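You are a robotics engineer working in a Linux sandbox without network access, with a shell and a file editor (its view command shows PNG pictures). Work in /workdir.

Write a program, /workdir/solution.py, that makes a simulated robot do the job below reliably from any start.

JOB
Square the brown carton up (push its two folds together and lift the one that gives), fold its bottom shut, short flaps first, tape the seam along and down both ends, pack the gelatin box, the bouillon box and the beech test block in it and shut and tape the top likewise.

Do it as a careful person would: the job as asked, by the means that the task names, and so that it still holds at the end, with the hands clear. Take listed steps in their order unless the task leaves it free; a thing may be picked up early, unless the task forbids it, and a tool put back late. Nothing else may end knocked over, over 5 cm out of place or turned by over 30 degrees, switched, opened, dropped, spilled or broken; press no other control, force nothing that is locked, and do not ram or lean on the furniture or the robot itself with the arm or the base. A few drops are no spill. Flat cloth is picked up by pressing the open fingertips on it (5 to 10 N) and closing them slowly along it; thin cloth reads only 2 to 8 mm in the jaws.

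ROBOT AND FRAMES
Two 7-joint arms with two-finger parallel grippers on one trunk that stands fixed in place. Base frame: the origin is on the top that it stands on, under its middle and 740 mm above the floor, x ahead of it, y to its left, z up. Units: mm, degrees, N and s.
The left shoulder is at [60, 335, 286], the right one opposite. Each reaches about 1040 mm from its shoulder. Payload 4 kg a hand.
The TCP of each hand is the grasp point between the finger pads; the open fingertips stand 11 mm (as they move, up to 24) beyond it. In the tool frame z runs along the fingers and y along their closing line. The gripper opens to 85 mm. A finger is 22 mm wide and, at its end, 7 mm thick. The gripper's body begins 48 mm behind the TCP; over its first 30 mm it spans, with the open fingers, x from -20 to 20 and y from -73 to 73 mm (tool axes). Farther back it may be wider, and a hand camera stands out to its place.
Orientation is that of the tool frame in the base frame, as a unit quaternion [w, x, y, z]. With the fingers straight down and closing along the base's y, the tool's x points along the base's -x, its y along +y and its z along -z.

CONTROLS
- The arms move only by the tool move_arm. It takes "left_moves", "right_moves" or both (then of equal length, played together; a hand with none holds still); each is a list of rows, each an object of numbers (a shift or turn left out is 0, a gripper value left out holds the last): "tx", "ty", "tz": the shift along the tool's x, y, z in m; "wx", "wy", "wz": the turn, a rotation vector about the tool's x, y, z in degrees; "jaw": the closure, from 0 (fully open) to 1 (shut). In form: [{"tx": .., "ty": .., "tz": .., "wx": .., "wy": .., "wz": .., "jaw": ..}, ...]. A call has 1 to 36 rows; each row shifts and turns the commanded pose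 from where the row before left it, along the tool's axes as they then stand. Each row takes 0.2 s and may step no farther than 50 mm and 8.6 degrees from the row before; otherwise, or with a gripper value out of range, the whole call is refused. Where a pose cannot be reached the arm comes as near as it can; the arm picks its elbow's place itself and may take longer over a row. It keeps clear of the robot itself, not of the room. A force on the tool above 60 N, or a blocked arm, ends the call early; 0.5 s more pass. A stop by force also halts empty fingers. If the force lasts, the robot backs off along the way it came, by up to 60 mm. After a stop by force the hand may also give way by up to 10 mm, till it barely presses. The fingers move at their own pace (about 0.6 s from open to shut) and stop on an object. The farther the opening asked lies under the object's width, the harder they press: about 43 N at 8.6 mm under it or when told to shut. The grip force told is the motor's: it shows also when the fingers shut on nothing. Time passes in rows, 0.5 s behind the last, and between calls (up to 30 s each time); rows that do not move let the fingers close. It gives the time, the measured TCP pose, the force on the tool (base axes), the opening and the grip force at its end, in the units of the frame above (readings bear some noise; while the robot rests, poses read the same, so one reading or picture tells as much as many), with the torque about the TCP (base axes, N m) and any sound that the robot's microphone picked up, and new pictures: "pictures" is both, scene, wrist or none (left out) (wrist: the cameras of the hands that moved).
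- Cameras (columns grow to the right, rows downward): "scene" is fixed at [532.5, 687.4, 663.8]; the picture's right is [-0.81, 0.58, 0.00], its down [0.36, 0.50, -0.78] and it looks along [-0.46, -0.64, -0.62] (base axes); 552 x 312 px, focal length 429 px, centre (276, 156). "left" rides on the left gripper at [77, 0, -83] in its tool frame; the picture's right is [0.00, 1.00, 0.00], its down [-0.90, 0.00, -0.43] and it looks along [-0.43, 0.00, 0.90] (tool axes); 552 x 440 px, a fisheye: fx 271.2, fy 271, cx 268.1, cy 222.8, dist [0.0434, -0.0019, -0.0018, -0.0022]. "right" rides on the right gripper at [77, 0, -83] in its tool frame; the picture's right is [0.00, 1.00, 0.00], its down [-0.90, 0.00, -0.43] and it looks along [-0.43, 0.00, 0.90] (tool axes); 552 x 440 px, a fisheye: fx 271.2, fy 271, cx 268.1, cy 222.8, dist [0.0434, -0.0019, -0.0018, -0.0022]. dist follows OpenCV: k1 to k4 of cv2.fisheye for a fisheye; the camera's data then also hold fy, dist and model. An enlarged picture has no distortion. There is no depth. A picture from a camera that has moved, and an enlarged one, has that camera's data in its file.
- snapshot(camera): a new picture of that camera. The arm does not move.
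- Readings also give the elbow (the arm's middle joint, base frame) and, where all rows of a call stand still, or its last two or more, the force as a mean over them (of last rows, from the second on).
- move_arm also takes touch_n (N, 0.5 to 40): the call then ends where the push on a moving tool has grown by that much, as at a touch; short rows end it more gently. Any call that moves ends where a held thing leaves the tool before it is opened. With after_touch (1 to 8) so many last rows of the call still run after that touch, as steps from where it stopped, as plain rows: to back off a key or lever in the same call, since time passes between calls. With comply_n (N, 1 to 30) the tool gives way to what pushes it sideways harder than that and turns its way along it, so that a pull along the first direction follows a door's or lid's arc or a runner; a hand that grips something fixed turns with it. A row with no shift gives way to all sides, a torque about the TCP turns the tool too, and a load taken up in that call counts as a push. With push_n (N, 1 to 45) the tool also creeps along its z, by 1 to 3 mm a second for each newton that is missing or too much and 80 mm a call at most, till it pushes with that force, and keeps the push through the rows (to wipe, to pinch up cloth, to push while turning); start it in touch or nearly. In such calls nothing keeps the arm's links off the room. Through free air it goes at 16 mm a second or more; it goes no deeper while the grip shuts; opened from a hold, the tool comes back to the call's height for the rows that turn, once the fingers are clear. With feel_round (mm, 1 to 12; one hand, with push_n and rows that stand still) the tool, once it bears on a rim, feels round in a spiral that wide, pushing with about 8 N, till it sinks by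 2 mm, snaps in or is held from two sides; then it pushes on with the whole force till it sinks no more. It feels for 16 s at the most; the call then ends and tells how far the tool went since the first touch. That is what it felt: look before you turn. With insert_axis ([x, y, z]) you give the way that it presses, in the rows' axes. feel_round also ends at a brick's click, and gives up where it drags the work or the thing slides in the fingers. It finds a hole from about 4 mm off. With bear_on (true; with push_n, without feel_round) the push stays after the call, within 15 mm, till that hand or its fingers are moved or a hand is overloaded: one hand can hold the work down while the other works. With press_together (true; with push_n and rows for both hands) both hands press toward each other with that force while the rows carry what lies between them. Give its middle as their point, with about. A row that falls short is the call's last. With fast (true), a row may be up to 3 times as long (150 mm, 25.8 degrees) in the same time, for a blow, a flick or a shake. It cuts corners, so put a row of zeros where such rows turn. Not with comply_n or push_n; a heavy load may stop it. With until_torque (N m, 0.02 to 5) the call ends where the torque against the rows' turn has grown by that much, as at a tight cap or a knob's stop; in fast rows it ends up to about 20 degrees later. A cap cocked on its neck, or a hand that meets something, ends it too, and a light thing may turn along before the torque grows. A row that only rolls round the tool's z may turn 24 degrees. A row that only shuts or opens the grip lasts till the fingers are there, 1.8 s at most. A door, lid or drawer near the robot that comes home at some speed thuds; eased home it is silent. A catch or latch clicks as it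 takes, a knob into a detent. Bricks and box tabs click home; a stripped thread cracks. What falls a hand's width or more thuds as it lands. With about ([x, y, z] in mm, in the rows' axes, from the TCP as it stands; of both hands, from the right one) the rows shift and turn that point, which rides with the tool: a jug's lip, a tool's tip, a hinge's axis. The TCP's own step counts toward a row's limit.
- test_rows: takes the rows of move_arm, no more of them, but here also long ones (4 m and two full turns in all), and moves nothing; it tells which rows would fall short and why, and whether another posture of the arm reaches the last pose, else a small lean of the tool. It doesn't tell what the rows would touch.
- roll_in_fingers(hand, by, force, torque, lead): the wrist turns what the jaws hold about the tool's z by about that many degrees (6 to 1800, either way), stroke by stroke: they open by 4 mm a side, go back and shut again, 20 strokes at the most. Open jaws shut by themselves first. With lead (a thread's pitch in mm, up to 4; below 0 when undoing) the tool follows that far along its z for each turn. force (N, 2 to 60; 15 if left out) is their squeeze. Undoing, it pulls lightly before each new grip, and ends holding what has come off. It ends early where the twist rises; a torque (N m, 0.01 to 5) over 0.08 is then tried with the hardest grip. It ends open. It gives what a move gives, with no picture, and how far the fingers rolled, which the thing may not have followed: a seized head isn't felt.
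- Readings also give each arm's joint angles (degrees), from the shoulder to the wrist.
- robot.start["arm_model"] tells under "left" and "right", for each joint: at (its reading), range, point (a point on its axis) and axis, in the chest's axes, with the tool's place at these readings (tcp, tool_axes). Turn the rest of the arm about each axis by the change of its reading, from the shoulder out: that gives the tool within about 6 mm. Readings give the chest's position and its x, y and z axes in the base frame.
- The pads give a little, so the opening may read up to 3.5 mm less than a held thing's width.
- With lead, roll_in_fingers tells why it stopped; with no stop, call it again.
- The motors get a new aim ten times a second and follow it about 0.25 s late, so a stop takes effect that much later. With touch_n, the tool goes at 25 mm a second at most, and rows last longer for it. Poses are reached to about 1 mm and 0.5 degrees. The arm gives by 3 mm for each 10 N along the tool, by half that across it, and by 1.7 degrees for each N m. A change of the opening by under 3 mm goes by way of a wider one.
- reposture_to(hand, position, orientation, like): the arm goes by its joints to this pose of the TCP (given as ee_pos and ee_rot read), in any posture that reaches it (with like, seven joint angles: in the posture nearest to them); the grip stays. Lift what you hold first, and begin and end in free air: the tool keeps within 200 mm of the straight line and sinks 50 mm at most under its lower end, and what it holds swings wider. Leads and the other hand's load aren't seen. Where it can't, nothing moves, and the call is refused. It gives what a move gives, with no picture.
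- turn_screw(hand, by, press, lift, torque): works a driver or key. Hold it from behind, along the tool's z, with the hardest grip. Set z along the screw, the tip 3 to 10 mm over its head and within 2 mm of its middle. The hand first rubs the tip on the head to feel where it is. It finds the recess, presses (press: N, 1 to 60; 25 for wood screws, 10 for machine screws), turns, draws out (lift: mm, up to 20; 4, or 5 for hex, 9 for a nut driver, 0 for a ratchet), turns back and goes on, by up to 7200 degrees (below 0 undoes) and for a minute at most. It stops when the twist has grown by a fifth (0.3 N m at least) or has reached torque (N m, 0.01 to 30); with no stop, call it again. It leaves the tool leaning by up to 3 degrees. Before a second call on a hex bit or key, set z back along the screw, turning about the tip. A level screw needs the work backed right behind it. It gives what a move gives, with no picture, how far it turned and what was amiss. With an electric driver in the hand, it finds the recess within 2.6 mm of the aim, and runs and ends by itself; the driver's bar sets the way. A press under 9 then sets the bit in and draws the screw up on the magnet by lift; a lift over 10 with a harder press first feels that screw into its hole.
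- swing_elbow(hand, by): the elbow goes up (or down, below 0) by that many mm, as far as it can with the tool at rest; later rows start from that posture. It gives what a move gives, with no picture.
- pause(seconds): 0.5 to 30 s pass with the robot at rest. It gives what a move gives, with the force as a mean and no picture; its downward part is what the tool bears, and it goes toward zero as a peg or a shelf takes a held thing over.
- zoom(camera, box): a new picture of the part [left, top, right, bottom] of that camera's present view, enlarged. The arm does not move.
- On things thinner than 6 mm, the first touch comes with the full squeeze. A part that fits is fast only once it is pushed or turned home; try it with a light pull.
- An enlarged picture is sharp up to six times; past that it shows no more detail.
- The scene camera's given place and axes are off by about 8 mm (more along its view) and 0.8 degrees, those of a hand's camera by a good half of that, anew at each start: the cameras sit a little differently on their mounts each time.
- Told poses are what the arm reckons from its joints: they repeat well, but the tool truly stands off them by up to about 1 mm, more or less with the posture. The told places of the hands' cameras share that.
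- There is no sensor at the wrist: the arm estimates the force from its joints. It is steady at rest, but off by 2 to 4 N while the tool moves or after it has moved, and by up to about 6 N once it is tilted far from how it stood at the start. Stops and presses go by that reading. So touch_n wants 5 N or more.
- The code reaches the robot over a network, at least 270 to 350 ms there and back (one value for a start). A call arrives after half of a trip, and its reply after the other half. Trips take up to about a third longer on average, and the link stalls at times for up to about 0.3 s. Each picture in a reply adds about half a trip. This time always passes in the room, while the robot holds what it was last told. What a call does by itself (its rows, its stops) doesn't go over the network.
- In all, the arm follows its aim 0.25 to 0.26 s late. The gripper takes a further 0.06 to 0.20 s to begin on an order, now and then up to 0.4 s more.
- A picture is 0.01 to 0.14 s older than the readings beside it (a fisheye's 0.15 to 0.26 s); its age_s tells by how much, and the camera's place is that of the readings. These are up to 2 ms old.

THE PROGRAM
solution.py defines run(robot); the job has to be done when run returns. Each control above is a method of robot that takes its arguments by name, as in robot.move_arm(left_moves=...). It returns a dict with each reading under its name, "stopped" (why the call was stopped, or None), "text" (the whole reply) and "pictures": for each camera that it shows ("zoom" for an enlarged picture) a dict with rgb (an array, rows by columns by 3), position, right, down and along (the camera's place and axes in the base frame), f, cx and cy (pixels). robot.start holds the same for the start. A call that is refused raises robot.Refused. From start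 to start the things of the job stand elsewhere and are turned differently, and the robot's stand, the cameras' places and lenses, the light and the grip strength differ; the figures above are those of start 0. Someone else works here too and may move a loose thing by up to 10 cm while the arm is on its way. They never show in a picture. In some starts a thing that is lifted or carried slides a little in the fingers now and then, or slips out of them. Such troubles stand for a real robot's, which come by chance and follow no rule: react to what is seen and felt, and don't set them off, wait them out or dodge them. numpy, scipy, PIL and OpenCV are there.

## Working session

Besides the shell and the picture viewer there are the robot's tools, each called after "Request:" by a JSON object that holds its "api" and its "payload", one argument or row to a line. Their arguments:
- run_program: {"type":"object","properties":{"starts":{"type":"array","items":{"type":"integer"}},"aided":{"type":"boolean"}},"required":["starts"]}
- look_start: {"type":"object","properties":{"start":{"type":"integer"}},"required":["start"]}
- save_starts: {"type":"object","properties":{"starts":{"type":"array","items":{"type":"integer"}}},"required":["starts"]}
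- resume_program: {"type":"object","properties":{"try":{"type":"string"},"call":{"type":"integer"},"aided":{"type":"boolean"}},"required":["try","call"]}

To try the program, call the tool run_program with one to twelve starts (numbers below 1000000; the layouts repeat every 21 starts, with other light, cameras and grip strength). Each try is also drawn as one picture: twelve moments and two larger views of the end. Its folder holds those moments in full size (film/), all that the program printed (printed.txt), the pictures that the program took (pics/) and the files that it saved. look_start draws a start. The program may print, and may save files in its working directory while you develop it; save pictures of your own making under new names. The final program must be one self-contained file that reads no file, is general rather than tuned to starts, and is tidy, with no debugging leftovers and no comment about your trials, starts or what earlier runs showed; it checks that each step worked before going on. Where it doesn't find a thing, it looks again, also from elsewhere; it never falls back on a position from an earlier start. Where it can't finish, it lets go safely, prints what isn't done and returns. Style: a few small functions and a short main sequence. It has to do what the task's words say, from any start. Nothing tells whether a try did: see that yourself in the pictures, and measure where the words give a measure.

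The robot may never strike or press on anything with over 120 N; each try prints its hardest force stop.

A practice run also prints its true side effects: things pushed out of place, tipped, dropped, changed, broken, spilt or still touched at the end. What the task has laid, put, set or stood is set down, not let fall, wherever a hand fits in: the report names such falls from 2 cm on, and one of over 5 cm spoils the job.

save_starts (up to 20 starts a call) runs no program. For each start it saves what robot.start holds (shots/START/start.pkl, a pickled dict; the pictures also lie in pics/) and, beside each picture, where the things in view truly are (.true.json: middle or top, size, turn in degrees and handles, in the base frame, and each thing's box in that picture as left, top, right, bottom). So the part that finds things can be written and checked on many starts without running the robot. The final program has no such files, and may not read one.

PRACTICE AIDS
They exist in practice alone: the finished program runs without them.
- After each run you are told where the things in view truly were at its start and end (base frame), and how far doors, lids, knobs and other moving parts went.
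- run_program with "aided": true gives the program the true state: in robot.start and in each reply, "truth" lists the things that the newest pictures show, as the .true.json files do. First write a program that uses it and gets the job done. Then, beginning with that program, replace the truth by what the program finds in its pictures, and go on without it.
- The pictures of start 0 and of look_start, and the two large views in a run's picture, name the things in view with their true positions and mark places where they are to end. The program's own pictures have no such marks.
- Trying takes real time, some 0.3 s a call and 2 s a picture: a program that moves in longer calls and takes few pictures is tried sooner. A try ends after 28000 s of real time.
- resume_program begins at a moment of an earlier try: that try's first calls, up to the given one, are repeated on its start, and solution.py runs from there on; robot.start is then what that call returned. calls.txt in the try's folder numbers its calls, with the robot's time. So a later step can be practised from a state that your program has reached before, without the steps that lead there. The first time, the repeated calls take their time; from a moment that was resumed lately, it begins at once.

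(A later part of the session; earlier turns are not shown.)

```bash
cd /workdir && wc -l src/*.py && cat src/a_geometry.py src/b_motion.py
```

```text
  120 src/a_geometry.py
  323 src/b_motion.py
  107 src/c_vision.py
   98 src/d_things.py
  210 src/e_scene.py
  465 src/f_job.py
   96 src/z_dev.py
 1419 total
"""Squares up a flat carton, tapes its bottom, packs three things in it and tapes its top.

Lengths are in mm, angles in degrees, forces in N. A pose is a 4 x 4 matrix in the base frame.
"""
import itertools
import re
from functools import partial

import cv2
import numpy as np
from scipy.optimize import least_squares
from scipy.spatial.transform import Rotation

X, Y, Z = np.eye(3)
inv, norm = np.linalg.inv, np.linalg.norm
HANDS = ("left", "right")
OTHER = {"left": "right", "right": "left"}
SIDE = {"left": 1, "right": -1}


class Failed(Exception):
    """A step did not work."""


class Dropped(Failed):
    """What a hand held has left it."""


# ---------------------------------------------------------------- geometry

def sin(angle):
    return np.sin(np.radians(angle))


def cos(angle):
    return np.cos(np.radians(angle))


def unit(v):
    return np.asarray(v, float) / norm(v, axis=-1, keepdims=True)


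def heading(angle):
    return X * cos(angle) + Y * sin(angle)


def bearing(v):
    return np.degrees(np.arctan2(v[1], v[0]))


def turn(axis, angle):
    return Rotation.from_rotvec(unit(axis) * angle, degrees=True).as_matrix()


def turn_of(R):
    return Rotation.from_matrix(R).as_rotvec(degrees=True)


def pose(p, R=np.eye(3)):
    T = np.eye(4)
    T[:3, :3], T[:3, 3] = R, p
    return T


def axes(z, x):
    """The rotation with this z axis whose x axis is nearest to x."""
    y = unit(np.cross(z, x))
    return np.column_stack([np.cross(y, unit(z)), y, unit(z)])


def leaning(out, lean):
    """A hand that points down and has its wrist and its camera leant toward out."""
    return axes(-Z * cos(lean) - out * sin(lean), out)


def shifted(T, by):
    return pose(by) @ T


def carried(T, points):
    """Points, or balls (points with a radius), taken from the frame T to the frame that T is in."""
    moved = points[..., :3] @ T[..., :3, :3].swapaxes(-1, -2) + T[..., None, :3, 3]
    rest = np.broadcast_to(points[..., 3:], moved.shape[:-1] + (points.shape[-1] - 3,))
    return np.concatenate([moved, rest], -1)


def apart(A, B):
    """Distance and angle between two poses."""
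    return norm(A[:3, 3] - B[:3, 3]), norm(turn_of(A[:3, :3].T @ B[:3, :3]))


def between(A, B, share):
    R = Rotation.from_rotvec(turn_of(A[:3, :3].T @ B[:3, :3]) * share, degrees=True).as_matrix()
    return pose(A[:3, 3] + (B[:3, 3] - A[:3, 3]) * share, A[:3, :3] @ R)


def subdivided(paths, step, angle):
    """Equally long paths, cut alike into pieces no longer than step and angle."""
    out = [[path[0]] for path in paths]
    for i in range(1, len(paths[0])):
        longest = np.max([apart(path[i - 1], path[i]) for path in paths], 0) / (step, angle)
        n = max(1, int(np.ceil(longest.max() - 1e-6)))
        for path, fine in zip(paths, out):
            fine += [between(path[i - 1], path[i], (k + 1) / n) for k in range(n)]
    return out


def ball_gap(A, B):
    """The least gap between two sets of balls."""
    a, b = A[..., :3], B[..., :3]
    squares = (a * a).sum(-1)[..., None] + (b * b).sum(-1)[..., None, :] - 2 * a @ b.swapaxes(-1, -2)
    return ((np.sqrt(np.abs(squares)) - B[..., None, :, 3]).min(-1) - A[..., 3]).min(-1)


def box_gap(balls, T, half):
    """The least gap between a set of balls and a box."""
    d = np.abs((balls[..., :3] - T[:3, 3]) @ T[:3, :3]) - half
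    return (norm(np.maximum(d, 0), axis=-1) + np.minimum(d.max(-1), 0) - balls[..., 3]).min(-1)


# ---------------------------------------------------------------- arms

TRUNK = np.array([[0, 0, 15, 55], [40, 0, 72, 34], [0, 0, 72, 34], [-50, 0, 72, 38]]
                 + [[(80 - z) / 8, 0, z, 24] for z in range(110, 1100, 40)]
                 + [[60, y, z, 50] for y in (330, -330) for z in range(25, 250, 50)], float)
FINGERTIPS = np.array([[x, y, 23.7] for x in (11, -11) for y in (5, -5)])


def hand_balls(opening):
    """Balls that cover a hand, in its tool frame."""
    y, s = opening / 2 + 6, opening / 85
    half = np.array([[0, y, 12 - 13 * s, 11], [0, y + 8, -18 - 13 * s, 17],
                     [0, 42 + 12 * s, -62 - 5 * s, 20], [57, 26, -152, 24]])
    body = [[0, 0, -72, 25], [0, 0, -120, 42], [-40, 0, -100, 22], [80, 0, -100, 20],
            [0, 0, -170, 40], [0, 0, -215, 40], [0, 0, -260, 48]]
    return np.vstack([half, half * [1, -1, 1, 1], body])


def touching(point, R, direction):
    """The tool pose at which the fingertips, coming along direction, just touch point."""
    corners = FINGERTIPS @ R.T
    reach = corners @ direction
    return pose(point - corners[reach > reach.max() - 0.01].mean(0), R)


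class Chain:
    """Kinematics of one arm, for many postures at once."""

    def __init__(self, model, chest):
        self.zero = np.array(model["at"])
        self.low, self.high = np.array(model["range"], float).T
        self.points, self.axes = np.array(model["point"]) + chest, unit(model["axis"])
        tool_axes = np.array(model["tool_axes"])
        self.tool = pose(model["tcp"] + chest, axes(tool_axes[2], tool_axes[0]))
        self.cross = np.array([np.cross(np.eye(3), axis) for axis in self.axes])

    def forward(self, q):
        """Tool poses, joint points and joint axes."""
        angle = (q - self.zero).T[..., None, None]
        cross, points = self.cross[:, None], self.points[:, None, :, None]
        M = np.tile(np.eye(4), (7, len(q), 1, 1))
        M[..., :3, :3] += sin(angle) * cross + (1 - cos(angle)) * (cross @ cross)
        M[..., :3, 3:] = points - M[..., :3, :3] @ points
        M = np.array(list(itertools.accumulate(M, np.matmul)))
        points = (M[..., :3, :3] @ points + M[..., :3, 3:])[..., 0]
        directions = (M[..., :3, :3] @ self.axes[:, None, :, None])[..., 0]
        return M[-1] @ self.tool, points.swapaxes(0, 1), directions.swapaxes(0, 1)

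    def solve(self, T, q, rounds):
        """The postures that q settle into for the pose T, and which of them reach it."""
        for _ in range(rounds):
            F, points, directions = self.forward(q)
            twist = np.radians(turn_of(T[:3, :3] @ F[:, :3, :3].swapaxes(1, 2)))
            error = np.hstack([T[:3, 3] - F[:, :3, 3], 200 * twist])
            size = norm(error, axis=1)
            if size.max() < 0.3:
                break
            J = np.concatenate([np.cross(directions, F[:, None, :3, 3] - points), 200 * directions], 2)
            error *= 120 / np.maximum(size, 120)[:, None]
            change = J @ np.linalg.solve(J.swapaxes(1, 2) @ J + 100 * np.eye(6), error[..., None])
            q = np.clip(q + np.degrees(change[..., 0]), self.low, self.high)
        return q, size < 1

    def follow(self, path, q):
        """The runs of postures (run, step, joint) that follow the whole path from near q."""
        runs = np.zeros((len(q), 0, 7))
        for i, T in enumerate(path):
            q, good = self.solve(T, q, 6 if i else 40)
            q, runs = q[good], np.concatenate([runs, q[:, None]], 1)[good]
            if not len(q):
                break
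        return runs

    def balls(self, q, hand):
        """Balls that cover the upper arm (7), the forearm (5) and the hand."""
        T, points, _ = self.forward(q)
        centres = np.concatenate([np.linspace(points[:, 1], points[:, 3], 7, axis=1),
                                  np.linspace(points[:, 3], points[:, 5], 6, axis=1)[:, 1:]], 1)
        radii = np.tile([62, 55, 50, 48, 48, 55, 62, 55, 45, 42, 42, 52], (len(q), 1))
        return np.concatenate([np.dstack([centres, radii]), carried(T, hand)], 1)


def merit(ease, room):
    return ease + 10 * np.sqrt(np.clip(room, 0, 80)) + 10 * np.minimum(room, 0)


def route(start, goal, free, low, high, chance):
    """A chain of postures with free straight ways between them, by two random trees."""
    def grow(tree, target):
        branch = min(tree, key=lambda b: norm(b[-1] - target))
        for q in np.linspace(branch[-1], target, int(np.abs(target - branch[-1]).max() / 20) + 2)[1:]:
            if not free(branch[-1], q):
                break
            branch = branch + [q]
            tree.append(branch)
        return branch

    trees = [[start]], [[goal]]
    for k in range(1500):
        target = start + (goal - start) * chance.rand() + chance.randn(7) * (10 + k / 5)
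        one = grow(trees[k % 2], np.clip(target, low, high))
        two = grow(trees[1 - k % 2], one[-1])
        if np.allclose(one[-1], two[-1]):
            return two + one[::-1] if k % 2 else one + two[::-1]
    raise Failed("an arm finds no free way")


def shortened(way, free):
    if len(way) < 3:
        return way
    farthest = next(i for i in range(len(way) - 1, 0, -1) if i == 1 or free(way[0], way[i]))
    return [way[0], *shortened(way[farthest:], free)]


class Arms:
    """Moves the two arms and keeps them clear of the robot, the room and the things."""

    def __init__(self, robot):
        self.robot, self.reply = robot, robot.start
        chest = np.array(robot.start["chest position"])
        self.chain = {h: Chain(robot.start["arm_model"][h], chest) for h in HANDS}
        self.aim = {h: self.at(h) for h in HANDS}
        self.held, self.heard = {}, ""
        self.furniture, self.things = [], []
        self.chance = np.random.RandomState(0)

    def at(self, h):
        w, *xyz = self.reply[h + "_ee_rot"]
        return pose(self.reply[h + "_ee_pos"], Rotation.from_quat([*xyz, w]).as_matrix())

    def joints(self, h):
        return np.clip(self.reply[h + "_joint angles"], self.chain[h].low, self.chain[h].high)

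    def opening(self, h):
        return self.reply[h + "_grip_width"]

    def give(self, h):
        """How far the hand is pushed off its aim."""
        return self.at(h)[:3, 3] - self.aim[h][:3, 3]

    def move(self, paths, step=40, angle=8, opening=None, **options):
        """Takes the hands along their paths together. Returns False if a touch ended the move."""
        hands = list(paths)
        rest = subdivided([[self.aim[h], *np.reshape(paths[h], (-1, 4, 4))] for h in hands], step, angle)
        while len(rest[0]) > 1:
            rest = subdivided([[self.aim[h]] + path[1:] for h, path in zip(hands, rest)], 45, 8.3)
            rows = {h + "_moves": [self.row(A, B, opening) for A, B in zip(path, path[1:37])]
                    for h, path in zip(hands, rest)}
            self.reply = self.robot.move_arm(**rows, **options)
            self.heard += " ".join(re.findall("heard:(.*)", self.reply["text"]))
            why = self.reply["stopped"] or ("out of reach" if "out of reach" in self.reply["text"] else "")
            row = re.search(r"in row (\d+)", why)
            done = int(row[1]) - 1 if row else min(36, len(rest[0]) - 1) - bool(why)
            rest = [path[done:] for path in rest]
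            for h, path in zip(hands, rest):
                self.aim[h] = self.at(h) if why else path[0]
                if "as was asked" in why:
                    way, got = (T[:3, 3] - path[0][:3, 3] for T in (path[1], self.at(h)))
                    self.aim[h] = between(path[0], path[1], got @ way / (way @ way + 1e-9))
                self.check_hold(h)
            if "as was asked" in why:
                return False
            if why and "left the tool" not in why:
                raise Failed(f"a move ended early ({why})")
        return True

    @staticmethod
    def row(A, B, opening):
        D = inv(A) @ B
        row = dict(zip(("tx", "ty", "tz", "wx", "wy", "wz"), np.r_[D[:3, 3] / 1000, turn_of(D[:3, :3])].tolist()))
        return row if opening is None else {**row, "jaw": float(1 - opening / 85)}

    def shift(self, hands, by, **options):
        return self.move({h: shifted(self.aim[h], by) for h in hands}, **options)

    def set_opening(self, hands, opening):
        if any(abs(self.opening(h) - opening) > 2 for h in hands):
            self.shift(hands, 0 * Z, opening=opening)

    def close_gently(self, h, width):
        """Closes on a thing in short steps, so that the fingers neither strike nor crush it."""
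        for opening in width + 3.6 - 3.2 * np.arange(4):
            self.move({h: [self.aim[h]] * 4}, opening=opening)

    def grips(self, h):
        return self.opening(h) > 12 and self.reply[h + "_finger_force"] > 2.5

    def check_hold(self, h):
        if h in self.held and not self.grips(h):
            raise Dropped(f"the {self.held.pop(h)[0].name} left the fingers")

    def body(self, h, opening=None):
        """Balls that cover a hand and what it holds."""
        balls = hand_balls(self.opening(h) if opening is None else opening)
        if h in self.held:
            thing, grip = self.held[h]
            balls = np.vstack([balls, carried(inv(grip), thing.balls())])
        return balls

    def balls(self, h):
        return self.chain[h].balls(self.joints(h)[None], self.body(h))[0]

    def standing(self):
        """The things that are known to stand on the bench."""
        lifted = [thing for thing, _ in self.held.values()]
        return [thing for thing in self.things if thing not in lifted and thing.pose is not None]

    def room(self, balls):
        return min(ball_gap(balls, TRUNK), *(box_gap(balls, *box) for box in self.furniture))

    def clearance(self, h, q, at_work=False, in_step=False):
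        """The room round each posture. A hand at work may touch things; an arm in step is judged elsewhere."""
        balls = self.chain[h].balls(q, self.body(h))
        robot = TRUNK if in_step else np.vstack([TRUNK, self.balls(OTHER[h])])
        shy = balls[:, :12] if at_work else balls
        gaps = [(shy[..., 2] - shy[..., 3]).min(1), ball_gap(balls[:, 3:], robot),
                ball_gap(balls[:, 11:], balls[:, :4]), ball_gap(balls[:, 12:24], balls[:, 4:9])]
        gaps += [box_gap(balls[:, 1:], *box) for box in self.furniture]
        return np.min(gaps + [box_gap(shy[:, 1:], *thing.box()) for thing in self.standing()], 0)

    def swing(self, h, A, B):
        """Poses that lead from A to B round the shoulder."""
        def turned(T, angle):
            return pose(shoulder, turn(Z, angle)) @ shifted(T, -shoulder)

        shoulder = self.chain[h].points[1]
        angle = (bearing(B[:3, 3] - shoulder) - bearing(A[:3, 3] - shoulder) + 180) % 360 - 180
        return [turned(between(A, turned(B, -angle), share), angle * share) for share in np.linspace(0, 1, 9)]

    def lead_in(self, h, T):
        """The present posture and, if the arm can swing from it to T, the postures on that way."""
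        now = self.joints(h)
        return [now, *self.chain[h].follow(self.swing(h, self.aim[h], T), now[None]).reshape(-1, 7)]

    def ways(self, h, path, in_step, count):
        """The better ways of following the path, each as its ease, its room, its first posture and its balls."""
        chain, now, chance = self.chain[h], self.lead_in(h, path[0])[-1], np.random.RandomState(0)
        seeds = np.vstack([now, now + chance.randn(15, 7) * 25, chance.uniform(chain.low, chain.high, (count, 7)) * 0.8])
        runs = chain.follow(path, seeds)
        if not len(runs):
            return []
        play, bend = np.minimum(runs - chain.low, chain.high - runs).min(1), np.abs(runs[..., [1, 5]]).min((1, 2))
        ease = (8 * np.sqrt(np.minimum(play, 30)).sum(1) + np.minimum(bend, 20)
                - (0.6 if h in self.held else 0.12) * np.abs(runs[:, 0] - now).max(1))
        some = runs[:, np.linspace(0, len(path) - 1, min(len(path), 13)).astype(int)]
        room = self.clearance(h, some.reshape(-1, 7), True, in_step).reshape(len(runs), -1).min(1)
        return [(ease[i], room[i], runs[i, 0], chain.balls(some[i], self.body(h))) for i in np.argsort(-merit(ease, room))[:25]]

    def postures(self, paths, least_room=-10, count=300):
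        """The best postures from which one arm, or both in step, can follow these paths, or None."""
        choices, fine = [], subdivided(list(paths.values()), 40, 10)
        for ways in itertools.product(*(self.ways(h, path, len(paths) == 2, count) for h, path in zip(paths, fine))):
            ease, rooms, starts, balls = zip(*ways)
            room = min(*rooms, ball_gap(*balls).min() if len(balls) == 2 else np.inf)
            if room > least_room:
                choices.append((merit(sum(ease), room), dict(zip(paths, starts))))
        return max(choices, key=lambda choice: choice[0])[1] if choices else None

    def can(self, h, path, least_room=8):
        stretch = norm(np.array(path)[:, :3] @ [0, 0, -310, 1] - self.chain[h].points[1], axis=1)
        hand = carried(np.array(path), self.body(h)).reshape(-1, 4)
        return (250 < stretch.min() and stretch.max() < 725 and self.room(hand) > least_room
                and self.postures({h: path}, least_room, 60) is not None)

    def reach(self, paths):
        """Takes the hands through free air to the starts of their paths, ready to follow them."""
        goals = self.postures(paths)
        if goals is None:
            raise Failed(f"out of reach for the {' and the '.join(paths)} arm")
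        order = sorted(paths, key=lambda h: -ball_gap(self.chain[h].balls(goals[h][None], self.body(h))[0], self.balls(OTHER[h])))
        if len(order) == 2 and self.clearance(order[0], goals[order[0]][None], True) < 0:
            self.rest(order[1])
        for h in order:
            self.travel(h, paths[h][0], goals[h])

    def travel(self, h, T, goal):
        chain, ends = self.chain[h], np.array([self.joints(h), goal])
        end_room = self.clearance(h, ends)

        def free(a, b, margin=25):
            q = np.linspace(a, b, int(np.abs(a - b).max() / 3) + 2)
            wanted = (end_room - 2 + 0.5 * np.abs(q[:, None] - ends).max(2)).min(1)
            return (self.clearance(h, q) > np.minimum(wanted, margin)).all()

        def go(a, b):
            poses = chain.forward(np.linspace(a, b, 9))[0]
            p = poses[:, :3, 3]
            direct = p[:, 2].min() > p[[0, -1], 2].min() - 30 and norm(p - np.linspace(p[0], p[-1], 9), axis=1).max() < 150
            if direct and self.hop(h, T if np.allclose(b, goal) else poses[-1], b):
                return
            if np.abs(a - b).max() < 8:
                raise Failed("an arm finds no way")
            go(a, (a + b) / 2)
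            go((a + b) / 2, b)

        way = shortened([*self.lead_in(h, T), goal], free)
        if not all(free(a, b, 6 if h in self.held else 25) for a, b in zip(way, way[1:])):
            way = shortened(route(*ends, free, chain.low + [3, 3, 3, 30, 3, 3, 3], chain.high - 3, self.chance), free)
        for a, b in zip(way, way[1:]):
            go(a, b)

    def rest(self, *hands):
        """Takes empty hands out of each other's way and opens them."""
        for h in hands:
            T = pose([350, 420 * SIDE[h], 380], leaning(heading(45 * SIDE[h]), 0))
            if apart(T, self.aim[h])[0] > 5:
                self.reach({h: [T]})
        self.set_opening(hands, 85)

    def hop(self, h, T, q):
        """Goes to a pose and a posture by the joints. Returns False if the robot refuses."""
        *xyz, w = Rotation.from_matrix(T[:3, :3]).as_quat().tolist()
        try:
            self.reply = self.robot.reposture_to(hand=h, position=T[:3, 3].tolist(), orientation=[w, *xyz], like=q.tolist())
        except self.robot.Refused:
            return False
        self.aim[h] = self.at(h) if self.reply["stopped"] else T
        self.check_hold(h)
        if self.reply["stopped"]:
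            raise Failed(f"a move ended early ({self.reply['stopped']})")
        return True
```

```bash
cd /workdir && cat src/f_job.py
```

```text
# ---------------------------------------------------------------- picking and placing

def from_above(T, height=110):
    return [shifted(T, height * Z), T]


def first(options, what):
    for option in options:
        return option
    raise Failed(f"no arm can reach {what}")


def carry(arms, h, A, B, height=110):
    """Down to A, up again, across, and down to B."""
    return from_above(A) + arms.swing(h, shifted(A, height * Z), shifted(B, height * Z)) + [B]


def pick_up(scene, thing, h, grip, width, way=from_above):
    """Takes a thing in a posture that suits the way that the hand is to go from the grip's pose."""
    arms = scene.arms
    path = scene.approach(thing, lambda: {h: way(thing.pose @ grip)})[h]
    arms.move({h: path[:2]}, step=20, opening=min(85, width + 32))
    if thing is scene.gun:
        arms.set_opening([h], 0)
    else:
        arms.close_gently(h, width)
    if not arms.grips(h) or not -6 < arms.opening(h) - width < 4:
        arms.set_opening([h], min(85, width + 32))
        raise Failed(f"the fingers missed the {thing.name}")
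    arms.held[h] = thing, grip
    arms.shift([h], 110 * Z, step=20)


def put_down(scene, h, goal, height=110):
    arms = scene.arms
    thing, grip = arms.held[h]
    arms.reach({h: from_above(goal @ grip, height)})
    arms.move({h: shifted(goal @ grip, 20 * Z)}, step=20)
    arms.move({h: shifted(goal @ grip, -6 * Z)}, step=3, touch_n=7)
    thing.pose = goal
    del arms.held[h]
    arms.set_opening([h], arms.opening(h) + 8)
    arms.shift([h], height * Z, step=20)


def item_grips(arms, item, T, leans, depth):
    """The hands and grips with which the item can be taken where it lies at T."""
    others = [thing.box() for thing in arms.standing() if thing is not item]
    for lean, h, out in itertools.product(leans, HANDS[::1 if T[1, 3] > 0 else -1], (X, -X)):
        grip = pose((item.size[2] + 20 - depth) * Z, leaning(out, lean))
        hand = carried(T @ grip, hand_balls(item.size[1] + 12))
        if all(box_gap(hand, *box) > -3 for box in others) and arms.can(h, from_above(T @ grip)):
            yield h, grip


def flat_place(scene):
    return lying_at(215, 0, np.copysign(90, scene.carton.pose[1, 0]))


def work_zone(scene):
    """Boxes round the parts of the bench that the carton and the hands will sweep."""
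    reach, site = np.array([245, 315])[::SIDE[scene.gun_hand]], pose(scene.site[:3, 3])
    zone = [spanning(site, [-75, -reach[0], 0], [75, reach[1], 0]), spanning(scene.site, [-135, -135, 0], [135, 135, 0])]
    if scene.carton.stance == "lying":
        zone += [(between(scene.carton.pose, flat_place(scene), share), scene.carton.bounds()[1] + 15)
                 for share in np.linspace(0, 1, 5)]
    return zone


def in_the_way(item, T, zone, margin=0):
    return any(within(carried(T, item.shape), box, margin).any() for box in zone)


def parking_places(scene, item):
    """Free places for the item, those nearest to the site first."""
    zone = work_zone(scene) + [(T, half + 25) for T, half in (t.box() for t in scene.arms.standing() if t is not item)]
    spots = GRID[::2, ::2][scene.open_bench[::2, ::2]]
    spots = spots[within(spots, scene.bench, -45) & ~np.any([within(spots, box, 25) for box in zone], 0)]
    for p in sorted(spots, key=lambda p: norm(p - scene.site[:3, 3]))[:500]:
        for T in (lying_at(*p[:2], yaw) for yaw in range(0, 360, 45)):
            if not in_the_way(item, T, zone, 5) and scene.arms.room(carried(T, item.balls())) > 10:
                yield T


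def set_aside(scene, item):
    """Takes an item out of the carton's way."""
    arms = scene.arms
    if any(within(carried(item.pose, item.shape), box).any() for box in work_zone(scene)):
        arms.rest(*HANDS)
        grips = list(item_grips(arms, item, item.pose, (0, 20, -20, 35), 20))
        h, grip, goal = first(((h, grip, goal) for goal in parking_places(scene, item) for h, grip in grips
                               if arms.can(h, [goal @ grip], 18) and arms.can(h, carry(arms, h, item.pose @ grip, goal @ grip))
                               and any(item_grips(arms, item, goal, [0], 14))), f"a free place for the {item.name}")
        pick_up(scene, item, h, grip, item.size[1], lambda T: carry(arms, h, T, goal @ grip))
        put_down(scene, h, goal)
        scene.find(item, [scene.picture(h)])


def pack(scene, item):
    """Puts an item in the carton, with the hand's camera over the carton's middle."""
    arms, carton = scene.arms, scene.carton
    arms.rest(*HANDS)
    h, grip = first(item_grips(arms, item, item.pose, (0, 10, -10), 14), f"the {item.name}")
    slot = shifted(item.slot, 7 * Z) @ lying_at(0, 0, 180 * (grip[0, 0] < 0))
    pick_up(scene, item, h, grip, item.size[1])
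    scene.approach(carton, lambda: {h: from_above(carton.pose @ slot @ grip, 200)})
    put_down(scene, h, carton.pose @ slot, 200)
    arms.things.remove(item)


# ---------------------------------------------------------------- setting the carton up

def drag_into_place(scene):
    """Slides the flat carton under the fingertips to where both hands reach its folds."""
    arms, carton = scene.arms, scene.carton

    def way(grip):
        return from_above(carton.pose @ grip, 170) + [between(carton.pose, flat_place(scene), k / 4) @ grip for k in (1, 2, 3, 4)]

    for _ in range(3):
        if np.all(np.less(apart(carton.pose, flat_place(scene)), (14, 4))):
            return
        arms.rest(*HANDS)
        grips = [pose([x, 0, 20.5], leaning(out, 0)) for x in (0, -60, 60) for out in (X, -X, Y, -Y)]
        h, grip = first(((h, grip) for grip in grips for h in HANDS if arms.can(h, way(grip))), "the flat carton")
        path = scene.approach(carton, lambda: {h: way(grip)})[h]
        arms.move({h: shifted(path[1], 12 * Z)})
        arms.move({h: path[1]}, step=4)
        arms.move({h: path[2:]}, step=10, angle=3)
        arms.shift([h], 100 * Z)
        carton.pose = flat_place(scene)
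        scene.look_at_carton()
    raise Failed("the flat carton does not follow the fingers")


def against(point, out, lean, depth, forward):
    """Shut fingers whose flank touches point from the side out, depth above their tips, the wrist tipped ahead."""
    ahead = unit(X - out * out[0])
    R = leaning(out, lean)
    R = axes(R[:, 2] * cos(forward) - ahead * sin(forward), R[:, 0])
    return pose(point - R @ [-11, 0, 22 - depth], R)


def at_low_fold(carton, angle, push):
    """The hand that backs the fold which stays on the bench, while the walls stand at this angle."""
    e, late = carton.pose[:3, 0], max(0, angle - 50)
    return against(carton.low_fold() + (push - BOARD * sin(angle)) * e + (5 + late / 5) * Z, -e, 0.7 * late, 0, 32 + late / 4)


def at_high_fold(carton, angle, push=0):
    """The hand on the fold that gives: under it with the fingers' flank, and past upright with their tips."""
    e = carton.pose[:3, 0]
    foot = carton.low_fold() + (LENGTH - push) * e + BOARD * Z
    along, normal = cos(angle) * e + sin(angle) * Z, sin(angle) * e - cos(angle) * Z
    lean, depth = np.interp(angle, [0, 40], [0, 10]), np.interp(angle, [2, 20, 45], [0.4, 8, 14])
    T = against(foot + WIDTH * along + BOARD * normal, e, lean, depth, 32)
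    return T if angle < 90 else touching(foot + (WIDTH - 18) * along + BOARD * normal, T[:3, :3], -normal)


def fold_hands(carton):
    """The hand for the fold that gives, and the hand for the other fold."""
    return HANDS[::1 if carton.pose[1, 0] > 0 else -1]


def push_open(scene):
    """Pushes the two folds together and lifts the one that gives."""
    arms, carton = scene.arms, scene.carton
    if carton.form[0] > 18:
        return
    (lifter, stopper), low, high = fold_hands(carton), partial(at_low_fold, carton), partial(at_high_fold, carton)
    arms.set_opening(HANDS, 0)
    paths = scene.approach(carton, lambda: {stopper: from_above(low(2, -15), 90) + [low(55, 0), low(88, 0)],
                                            lifter: from_above(high(2, -15), 90) + [high(55), high(88)]})
    arms.move({h: path[:2] for h, path in paths.items()}, step=20)
    arms.move({stopper: low(2, 12), lifter: high(2, 14)}, step=3)
    arms.move({lifter: [high(10, 13), high(20, 11)]}, step=3)
    sweep = [(a, np.interp(a, [20, 55], [3, 0])) for a in np.r_[20:88:16j]] + [(a, 0) for a in np.r_[80:22:9j]] + [(22, -15)]
    arms.move({stopper: [low(*place) for place in sweep], lifter: [high(*place) for place in sweep]}, step=14)
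    arms.shift(HANDS, 90 * Z)
    carton.open_to(33)
    scene.look_at_carton()
    if carton.form[0] <= 18:
        raise Failed("the fold did not give")


def square_up(scene):
    """Pins a flap to the bench and takes the walls past upright, as they spring back."""
    arms, carton = scene.arms, scene.carton
    if carton.form[0] > 72:
        return
    (lifter, pinner), high = fold_hands(carton), partial(at_high_fold, carton)

    def pin(height, away=0):
        front = carton.pose[:3, 1] * np.sign(carton.pose[0, 1])
        point = carton.low_fold() + 90 * carton.pose[:3, 0] + (108 + away) * front + (BOARD + height) * Z
        return touching(point, leaning(-front, -55), -Z)

    arms.set_opening(HANDS, 0)
    paths = scene.approach(carton, lambda: {pinner: [pin(50, 60), pin(8), pin(-7), pin(-7), pin(-7)],
                                            lifter: from_above(high(carton.form[0] - 6, -15), 90) + [high(55), high(88), high(135)]})
    arms.move({h: path[:2] for h, path in paths.items()}, step=20)
    arms.move({pinner: pin(-7)}, step=3)
    arms.move({lifter: [high(a) for a in np.linspace(carton.form[0] - 6, 127, 20)]})
    arms.move({lifter: [high(a) for a in range(129, 144, 2)]}, touch_n=10)
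    arms.move({lifter: [high(a) for a in np.linspace(128, 70, 9)] + [high(70, -20)]})
    arms.move({lifter: shifted(arms.aim[lifter], 60 * Z), pinner: pin(8)}, step=12)
    arms.move({pinner: pin(50, 60)})
    carton.open_to(80)
    scene.look_at_carton()
    if carton.form[0] <= 72:
        raise Failed("the carton does not stay open")


def roll_over(scene, grasp, half, start, end, goal, stance):
    """Holds the carton between both hands at grasp, rolls it about the line between them and sets it down at goal.

    start and end tell where the hands' cameras point: 0 is ahead, 90 up and 180 back.
    """
    arms, carton = scene.arms, scene.carton

    def hand(h, angle, gap):
        out, camera, lean = SIDE[h] * Y, X * cos(angle) + Z * sin(angle), 15 * cos(angle)
        R = axes(-out * cos(lean) - camera * sin(lean), camera)
        return pose(out * (half + gap + 11 * abs(sin(lean))) - 22.5 * R[:, 2], R)

    def plan():
        point, yaw = carried(carton.pose, grasp[None])[0], (bearing(carton.pose[:3, 0]) + 45) % 90 - 45
        frame = pose(point, turn(Z, yaw))
        corners = carried(inv(frame) @ carton.pose, carton.solids(carton.form).reshape(-1, 3))
        paths = {h: [frame @ hand(h, start, gap) for gap in (45, 10, -8)] for h in HANDS}
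        for share in np.linspace(0, 1, abs(end - start) // 6):
            low = (corners @ turn(Y, (start - end) * share).T).min(0)
            x, y, _ = point + (goal - point) * share
            x = max(x + 55 * sin(180 * share ** 0.8), 92 - low[0])
            frame = pose([x, y, 12 - low[2]], turn(Z, yaw * (1 - share)))
            for h in HANDS:
                paths[h].append(frame @ hand(h, start + (end - start) * share, -8))
        return paths

    arms.set_opening(HANDS, 25)
    paths = scene.approach(carton, plan)
    arms.move({h: path[:2] for h, path in paths.items()})
    arms.move({h: path[2] for h, path in paths.items()}, step=4)
    if (arms.give("left") - arms.give("right"))[1] < 6:
        raise Failed("the hands do not feel the carton between them")
    arms.move({h: path[3:] for h, path in paths.items()}, step=12)
    arms.shift(HANDS, -16 * Z, step=3, touch_n=7)
    arms.move({h: shifted(arms.aim[h], 55 * SIDE[h] * Y) for h in HANDS}, step=6)
    centre = turn(Y, start - end) @ (carton.box()[0][:3, 3] - carried(carton.pose, grasp[None])[0]) + goal
    carton.pose = lying_at(*centre[:2], 90 * round(bearing(carton.pose[:3, 0]) / 90))
    carton.stance, carton.form = stance, np.array([90.0, 0, 0])
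    scene.look_at_carton()


def stand_on_its_top(scene):
    angles, x = ((0, 90), 222) if scene.carton.pose[0, 1] < 0 else ((90, 0), 250)
    roll_over(scene, np.array([0, 22, 102]), LENGTH / 2 + BOARD, *angles, x * X, "inverted")


def turn_upright(scene):
    half = LENGTH / 2 if abs(scene.site[1, 0]) > 0.5 else WIDTH / 2
    roll_over(scene, 98 * Z, half + BOARD, 180, 0, scene.site[:3, 3], "upright")


def turn_for_taping(scene):
    """Takes the standing carton by a long flap and slides it round till its seam runs as the site does."""
    arms, carton = scene.arms, scene.carton

    def way(grip):
        return from_above(carton.pose @ grip, 70) + [
            shifted(between(carton.pose, scene.site, k / 10), 3 * (k < 10) * Z) @ grip for k in range(1, 11)]

    for _ in range(3):
        if apart(carton.pose, scene.site)[1] > 110:
            carton.pose = carton.pose @ lying_at(0, 0, 180)
        if np.all(np.less(apart(carton.pose, scene.site), (12, 5))):
            return
        h = OTHER[scene.gun_hand]
        arms.rest(scene.gun_hand)
        arms.set_opening([h], 45)
        grips = [pose([0, y, carton.rim + 63], leaning(out, 0)) for y in (-77, 77) for out in (X, -X)]
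        grip = first((grip for grip in grips if arms.can(h, way(grip))), "the carton's flap")
        path = scene.approach(carton, lambda: {h: way(grip)})[h]
        arms.move({h: path[:2]}, step=20)
        arms.set_opening([h], 0)
        arms.move({h: path[2:]}, step=15, angle=5)
        arms.set_opening([h], 45)
        arms.shift([h], 70 * Z)
        carton.pose = scene.site
        scene.look_at_carton()
    raise Failed("the carton does not turn with the hand")


# ---------------------------------------------------------------- flaps and tape

def on_flaps(scene, kind, angles, inside=False):
    """Paths on which the fingertips of the two hands follow a pair of flaps through these angles."""
    carton, paths = scene.carton, {}
    axis, half, drop, radius, lean, thick = {"short": (X, LENGTH / 2, BOARD, 55, 12, 4),
                                             "long": (Y, WIDTH / 2, 0, 50, 20, 1)}[kind]
    toward_gun_hand = np.sign((carton.pose[:3, :3] @ axis) @ [1, SIDE[scene.gun_hand], 0])
    for h, out in ((OTHER[scene.gun_hand], -toward_gun_hand * axis), (scene.gun_hand, toward_gun_hand * axis)):
        paths[h] = []
        for a in angles:
            along, normal = Z * cos(a) - out * sin(a), out * cos(a) + Z * sin(a)
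            R = leaning(out, np.interp(a, [-30, 25, 100, 150], [0, lean, lean, 0]))
            point = half * out + (carton.rim - drop) * Z + radius * along + (0 if inside else thick) * normal
            paths[h].append(carton.pose @ touching(point, R, normal if inside else -normal))
    return paths


def bend_flaps(scene, kind, start, end, back):
    """Bends a pair of flaps from start to end and follows them back. Returns False if they jam on the way."""
    arms, inside = scene.arms, end < start

    def sweep(a, b):
        return on_flaps(scene, kind, np.linspace(a, b, int(abs(b - a) / 8) + 2), inside)

    arms.set_opening(HANDS, 25 if kind == "short" else 42)
    paths = scene.approach(scene.carton, lambda: {
        h: from_above(shifted(path[0], (0 if inside else 25) * path[0][:3, 0] * [1, 1, 0]), 70) + path
        for h, path in sweep(start, end).items()})
    arms.move({h: path[:2] for h, path in paths.items()}, step=20)
    free = arms.move({h: path[2:] for h, path in paths.items()}, touch_n=18)
    if free:
        arms.move(sweep(end, back))
    arms.move({h: shifted(arms.aim[h], (scene.carton.rim + 130 - arms.aim[h][2, 3]) * Z) for h in HANDS}, step=20)
    return free


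def spread_long_flaps(scene):
    if not bend_flaps(scene, "long", scene.carton.form[2] + 20, -80, -30):
        raise Failed("the long flaps do not bend outward")
    scene.carton.form[2] = -40
    scene.look_at_carton()


def fold_flaps(scene):
    """Overbends the short flaps so that they stay level, then creases the long ones over them."""
    carton = scene.carton
    bend_flaps(scene, "short", min(carton.form[1], 60) - 5, 168, 85)
    carton.form[1] = 90
    if not bend_flaps(scene, "long", carton.form[2] - 12, 91, 30):
        raise Failed("the long flaps jam on the short ones")
    carton.form[2] = 45
    scene.look_at_carton()


class Taping:
    """Poses and moves of the hand with the tape gun. Places are the roller's, from the middle of the seam."""

    END = LENGTH / 2 + BOARD + Gun.ROLLER_RADIUS
    DOWN, PUSH = -52, 8

    def __init__(self, scene, grip):
        self.arms, self.h, self.carton = scene.arms, scene.gun_hand, scene.carton
        self.hold, self.offset = inv(Gun.ROLLER) @ grip, np.zeros(3)

    def seam(self):
        return self.carton.pose @ pose((self.carton.rim + 2.5) * Z + self.offset)

    def tool(self, x, z, tilt, force=0 * Z):
        """The aim at which the roller presses with that force, as the arm gives."""
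        roller = self.seam() @ pose([x, 0, z], axes(Y, Z * sin(tilt) - X * cos(tilt)))
        T, force = roller @ self.hold, self.carton.pose[:3, :3] @ force
        lever = roller[:3, 3] - T[:3, 3]
        return shifted(T, 0.45 * force + 3e-5 * np.cross(np.cross(lever, force), lever))

    def outline(self):
        return [self.tool(*place) for place in (
            (-self.END - 14, 50, -22), (-self.END - 14, self.DOWN, -22), (-self.END, 12, -22), (-5, 12, -22),
            (0, 12, -22), (self.END, 12, 15), (self.END, self.DOWN, 15), (self.END, self.DOWN, -8), (self.END + 40, 20, 0))]

    def press(self, x, z, tilt, normal):
        """Rolls to a place, and corrects the carton's place by where the roller bears on it."""
        for _ in range(5):
            self.arms.move({self.h: self.tool(x, z, tilt, -self.PUSH * normal)}, step=5, angle=3)
            miss = normal @ ((inv(self.seam()) @ self.arms.at(self.h) @ inv(self.hold))[:3, 3] - [x, 0, z])
            self.offset += miss * normal
            if abs(miss) < 1.5 + 2 * abs(normal[0]):
                return
        raise Failed("the roller does not bear on the carton")

    def start(self):
        """Up the first end and along the first half of the seam."""
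        arms, h, top = self.arms, self.h, Gun.ROLLER_RADIUS
        arms.move({h: self.outline()[:2]}, step=15)
        for z in (self.DOWN, -4):
            self.press(-self.END, z, -22, -X)
        arms.move({h: [self.tool(-113, 6, -22), self.tool(-110, top - 1, -22)]}, step=3)
        for x in (-100, -55, -5):
            self.press(x, top, -22, Z)

    def finish(self):
        """Along the second half of the seam and down the other end, where tipping the gun back cuts the tape."""
        arms, h, top = self.arms, self.h, Gun.ROLLER_RADIUS
        for x, tilt in ((30, -18), (70, -2), (105, 15)):
            self.press(x, top, tilt, Z)
        corner = [self.tool(self.END - top + 15 * sin(a), 14 * cos(a), 15) for a in (0, 30, 60, 90)]
        arms.move({h: corner + [self.tool(self.END + 2, -8, 15)]}, step=4)
        for z in (-10, self.DOWN):
            self.press(self.END, z, 15, X)
        for tilt in range(8, -17, -6):
            if "snap" not in arms.heard:
                blade = max(0, 13.8 * cos(tilt) - 24 * sin(tilt) - top)
                arms.move({h: self.tool(self.END + blade, self.DOWN, tilt, -self.PUSH * X)}, angle=3)
        arms.shift([h], 45 * self.carton.pose[:3, 0], step=8)
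        arms.shift([h], 100 * Z)


def holding(carton, x, y, height):
    """A hand whose fingertips press on the long flaps, leaning away from the tape gun."""
    return carton.pose @ touching(np.array([x, y, carton.rim + 2.5 + height]), leaning(heading(-43), 39), -Z)


def tape_seam(scene):
    """One hand holds the long flaps shut while the other draws the tape over them and down both ends."""
    arms, carton, gun = scene.arms, scene.carton, scene.gun
    h, holder = scene.gun_hand, OTHER[scene.gun_hand]
    arms.rest(*HANDS)
    grips = [pose([x, 0, 31], leaning(X, -lean)) for lean, x in ((45, 28), (45, 8), (52, -10), (58, -24), (68, -24), (25, 28))]
    grip = first((grip for grip in grips if arms.can(h, from_above(gun.pose @ grip))
                  and arms.can(h, Taping(scene, grip).outline())), "the tape gun")
    pick_up(scene, gun, h, grip, 22)
    taping = Taping(scene, grip)
    holds = [(62, 0, 110)] + 3 * [(62, 0, -16)] + 5 * [(15, -55, -7)]
    paths = scene.approach(carton, lambda: {h: taping.outline(), holder: [holding(carton, *hold) for hold in holds]})
    arms.move({holder: holding(carton, 62, 0, 45)})
    arms.move({holder: paths[holder][1]}, step=5)
    if not 2 < arms.give(holder)[2] < 11:
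        raise Failed("the long flaps do not lie shut under the fingers")
    arms.heard = ""
    taping.start()
    arms.shift([holder], 40 * Z, step=6)
    arms.move({holder: [holding(carton, 50, -58, 35), holding(carton, 15, -55, 12)]}, step=15, opening=17)
    arms.move({holder: paths[holder][-1]}, step=4)
    taping.finish()
    arms.move({holder: holding(carton, 15, -60, 60)}, step=10)
    arms.rest(holder)
    put_down(scene, h, gun.pose)
    carton.form[2] = 90
    scene.look_at_carton()


# ---------------------------------------------------------------- the job

def steps(scene):
    yield "find the things", Scene.survey
    for item in scene.items:
        yield f"move the {item.name} out of the way", partial(set_aside, item=item)
    yield "bring the carton within reach", drag_into_place
    yield "push the carton open", push_open
    yield "square it up", square_up
    yield "stand it bottom up", stand_on_its_top
    yield "turn it for taping", turn_for_taping
    yield "fold the bottom shut", fold_flaps
    yield "tape the bottom", tape_seam
    yield "turn the carton over", turn_upright
    yield "open the top wide", spread_long_flaps
    for item in scene.items:
        yield f"pack the {item.name}", partial(pack, item=item)
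    yield "fold the top shut", fold_flaps
    yield "tape the top", tape_seam
```

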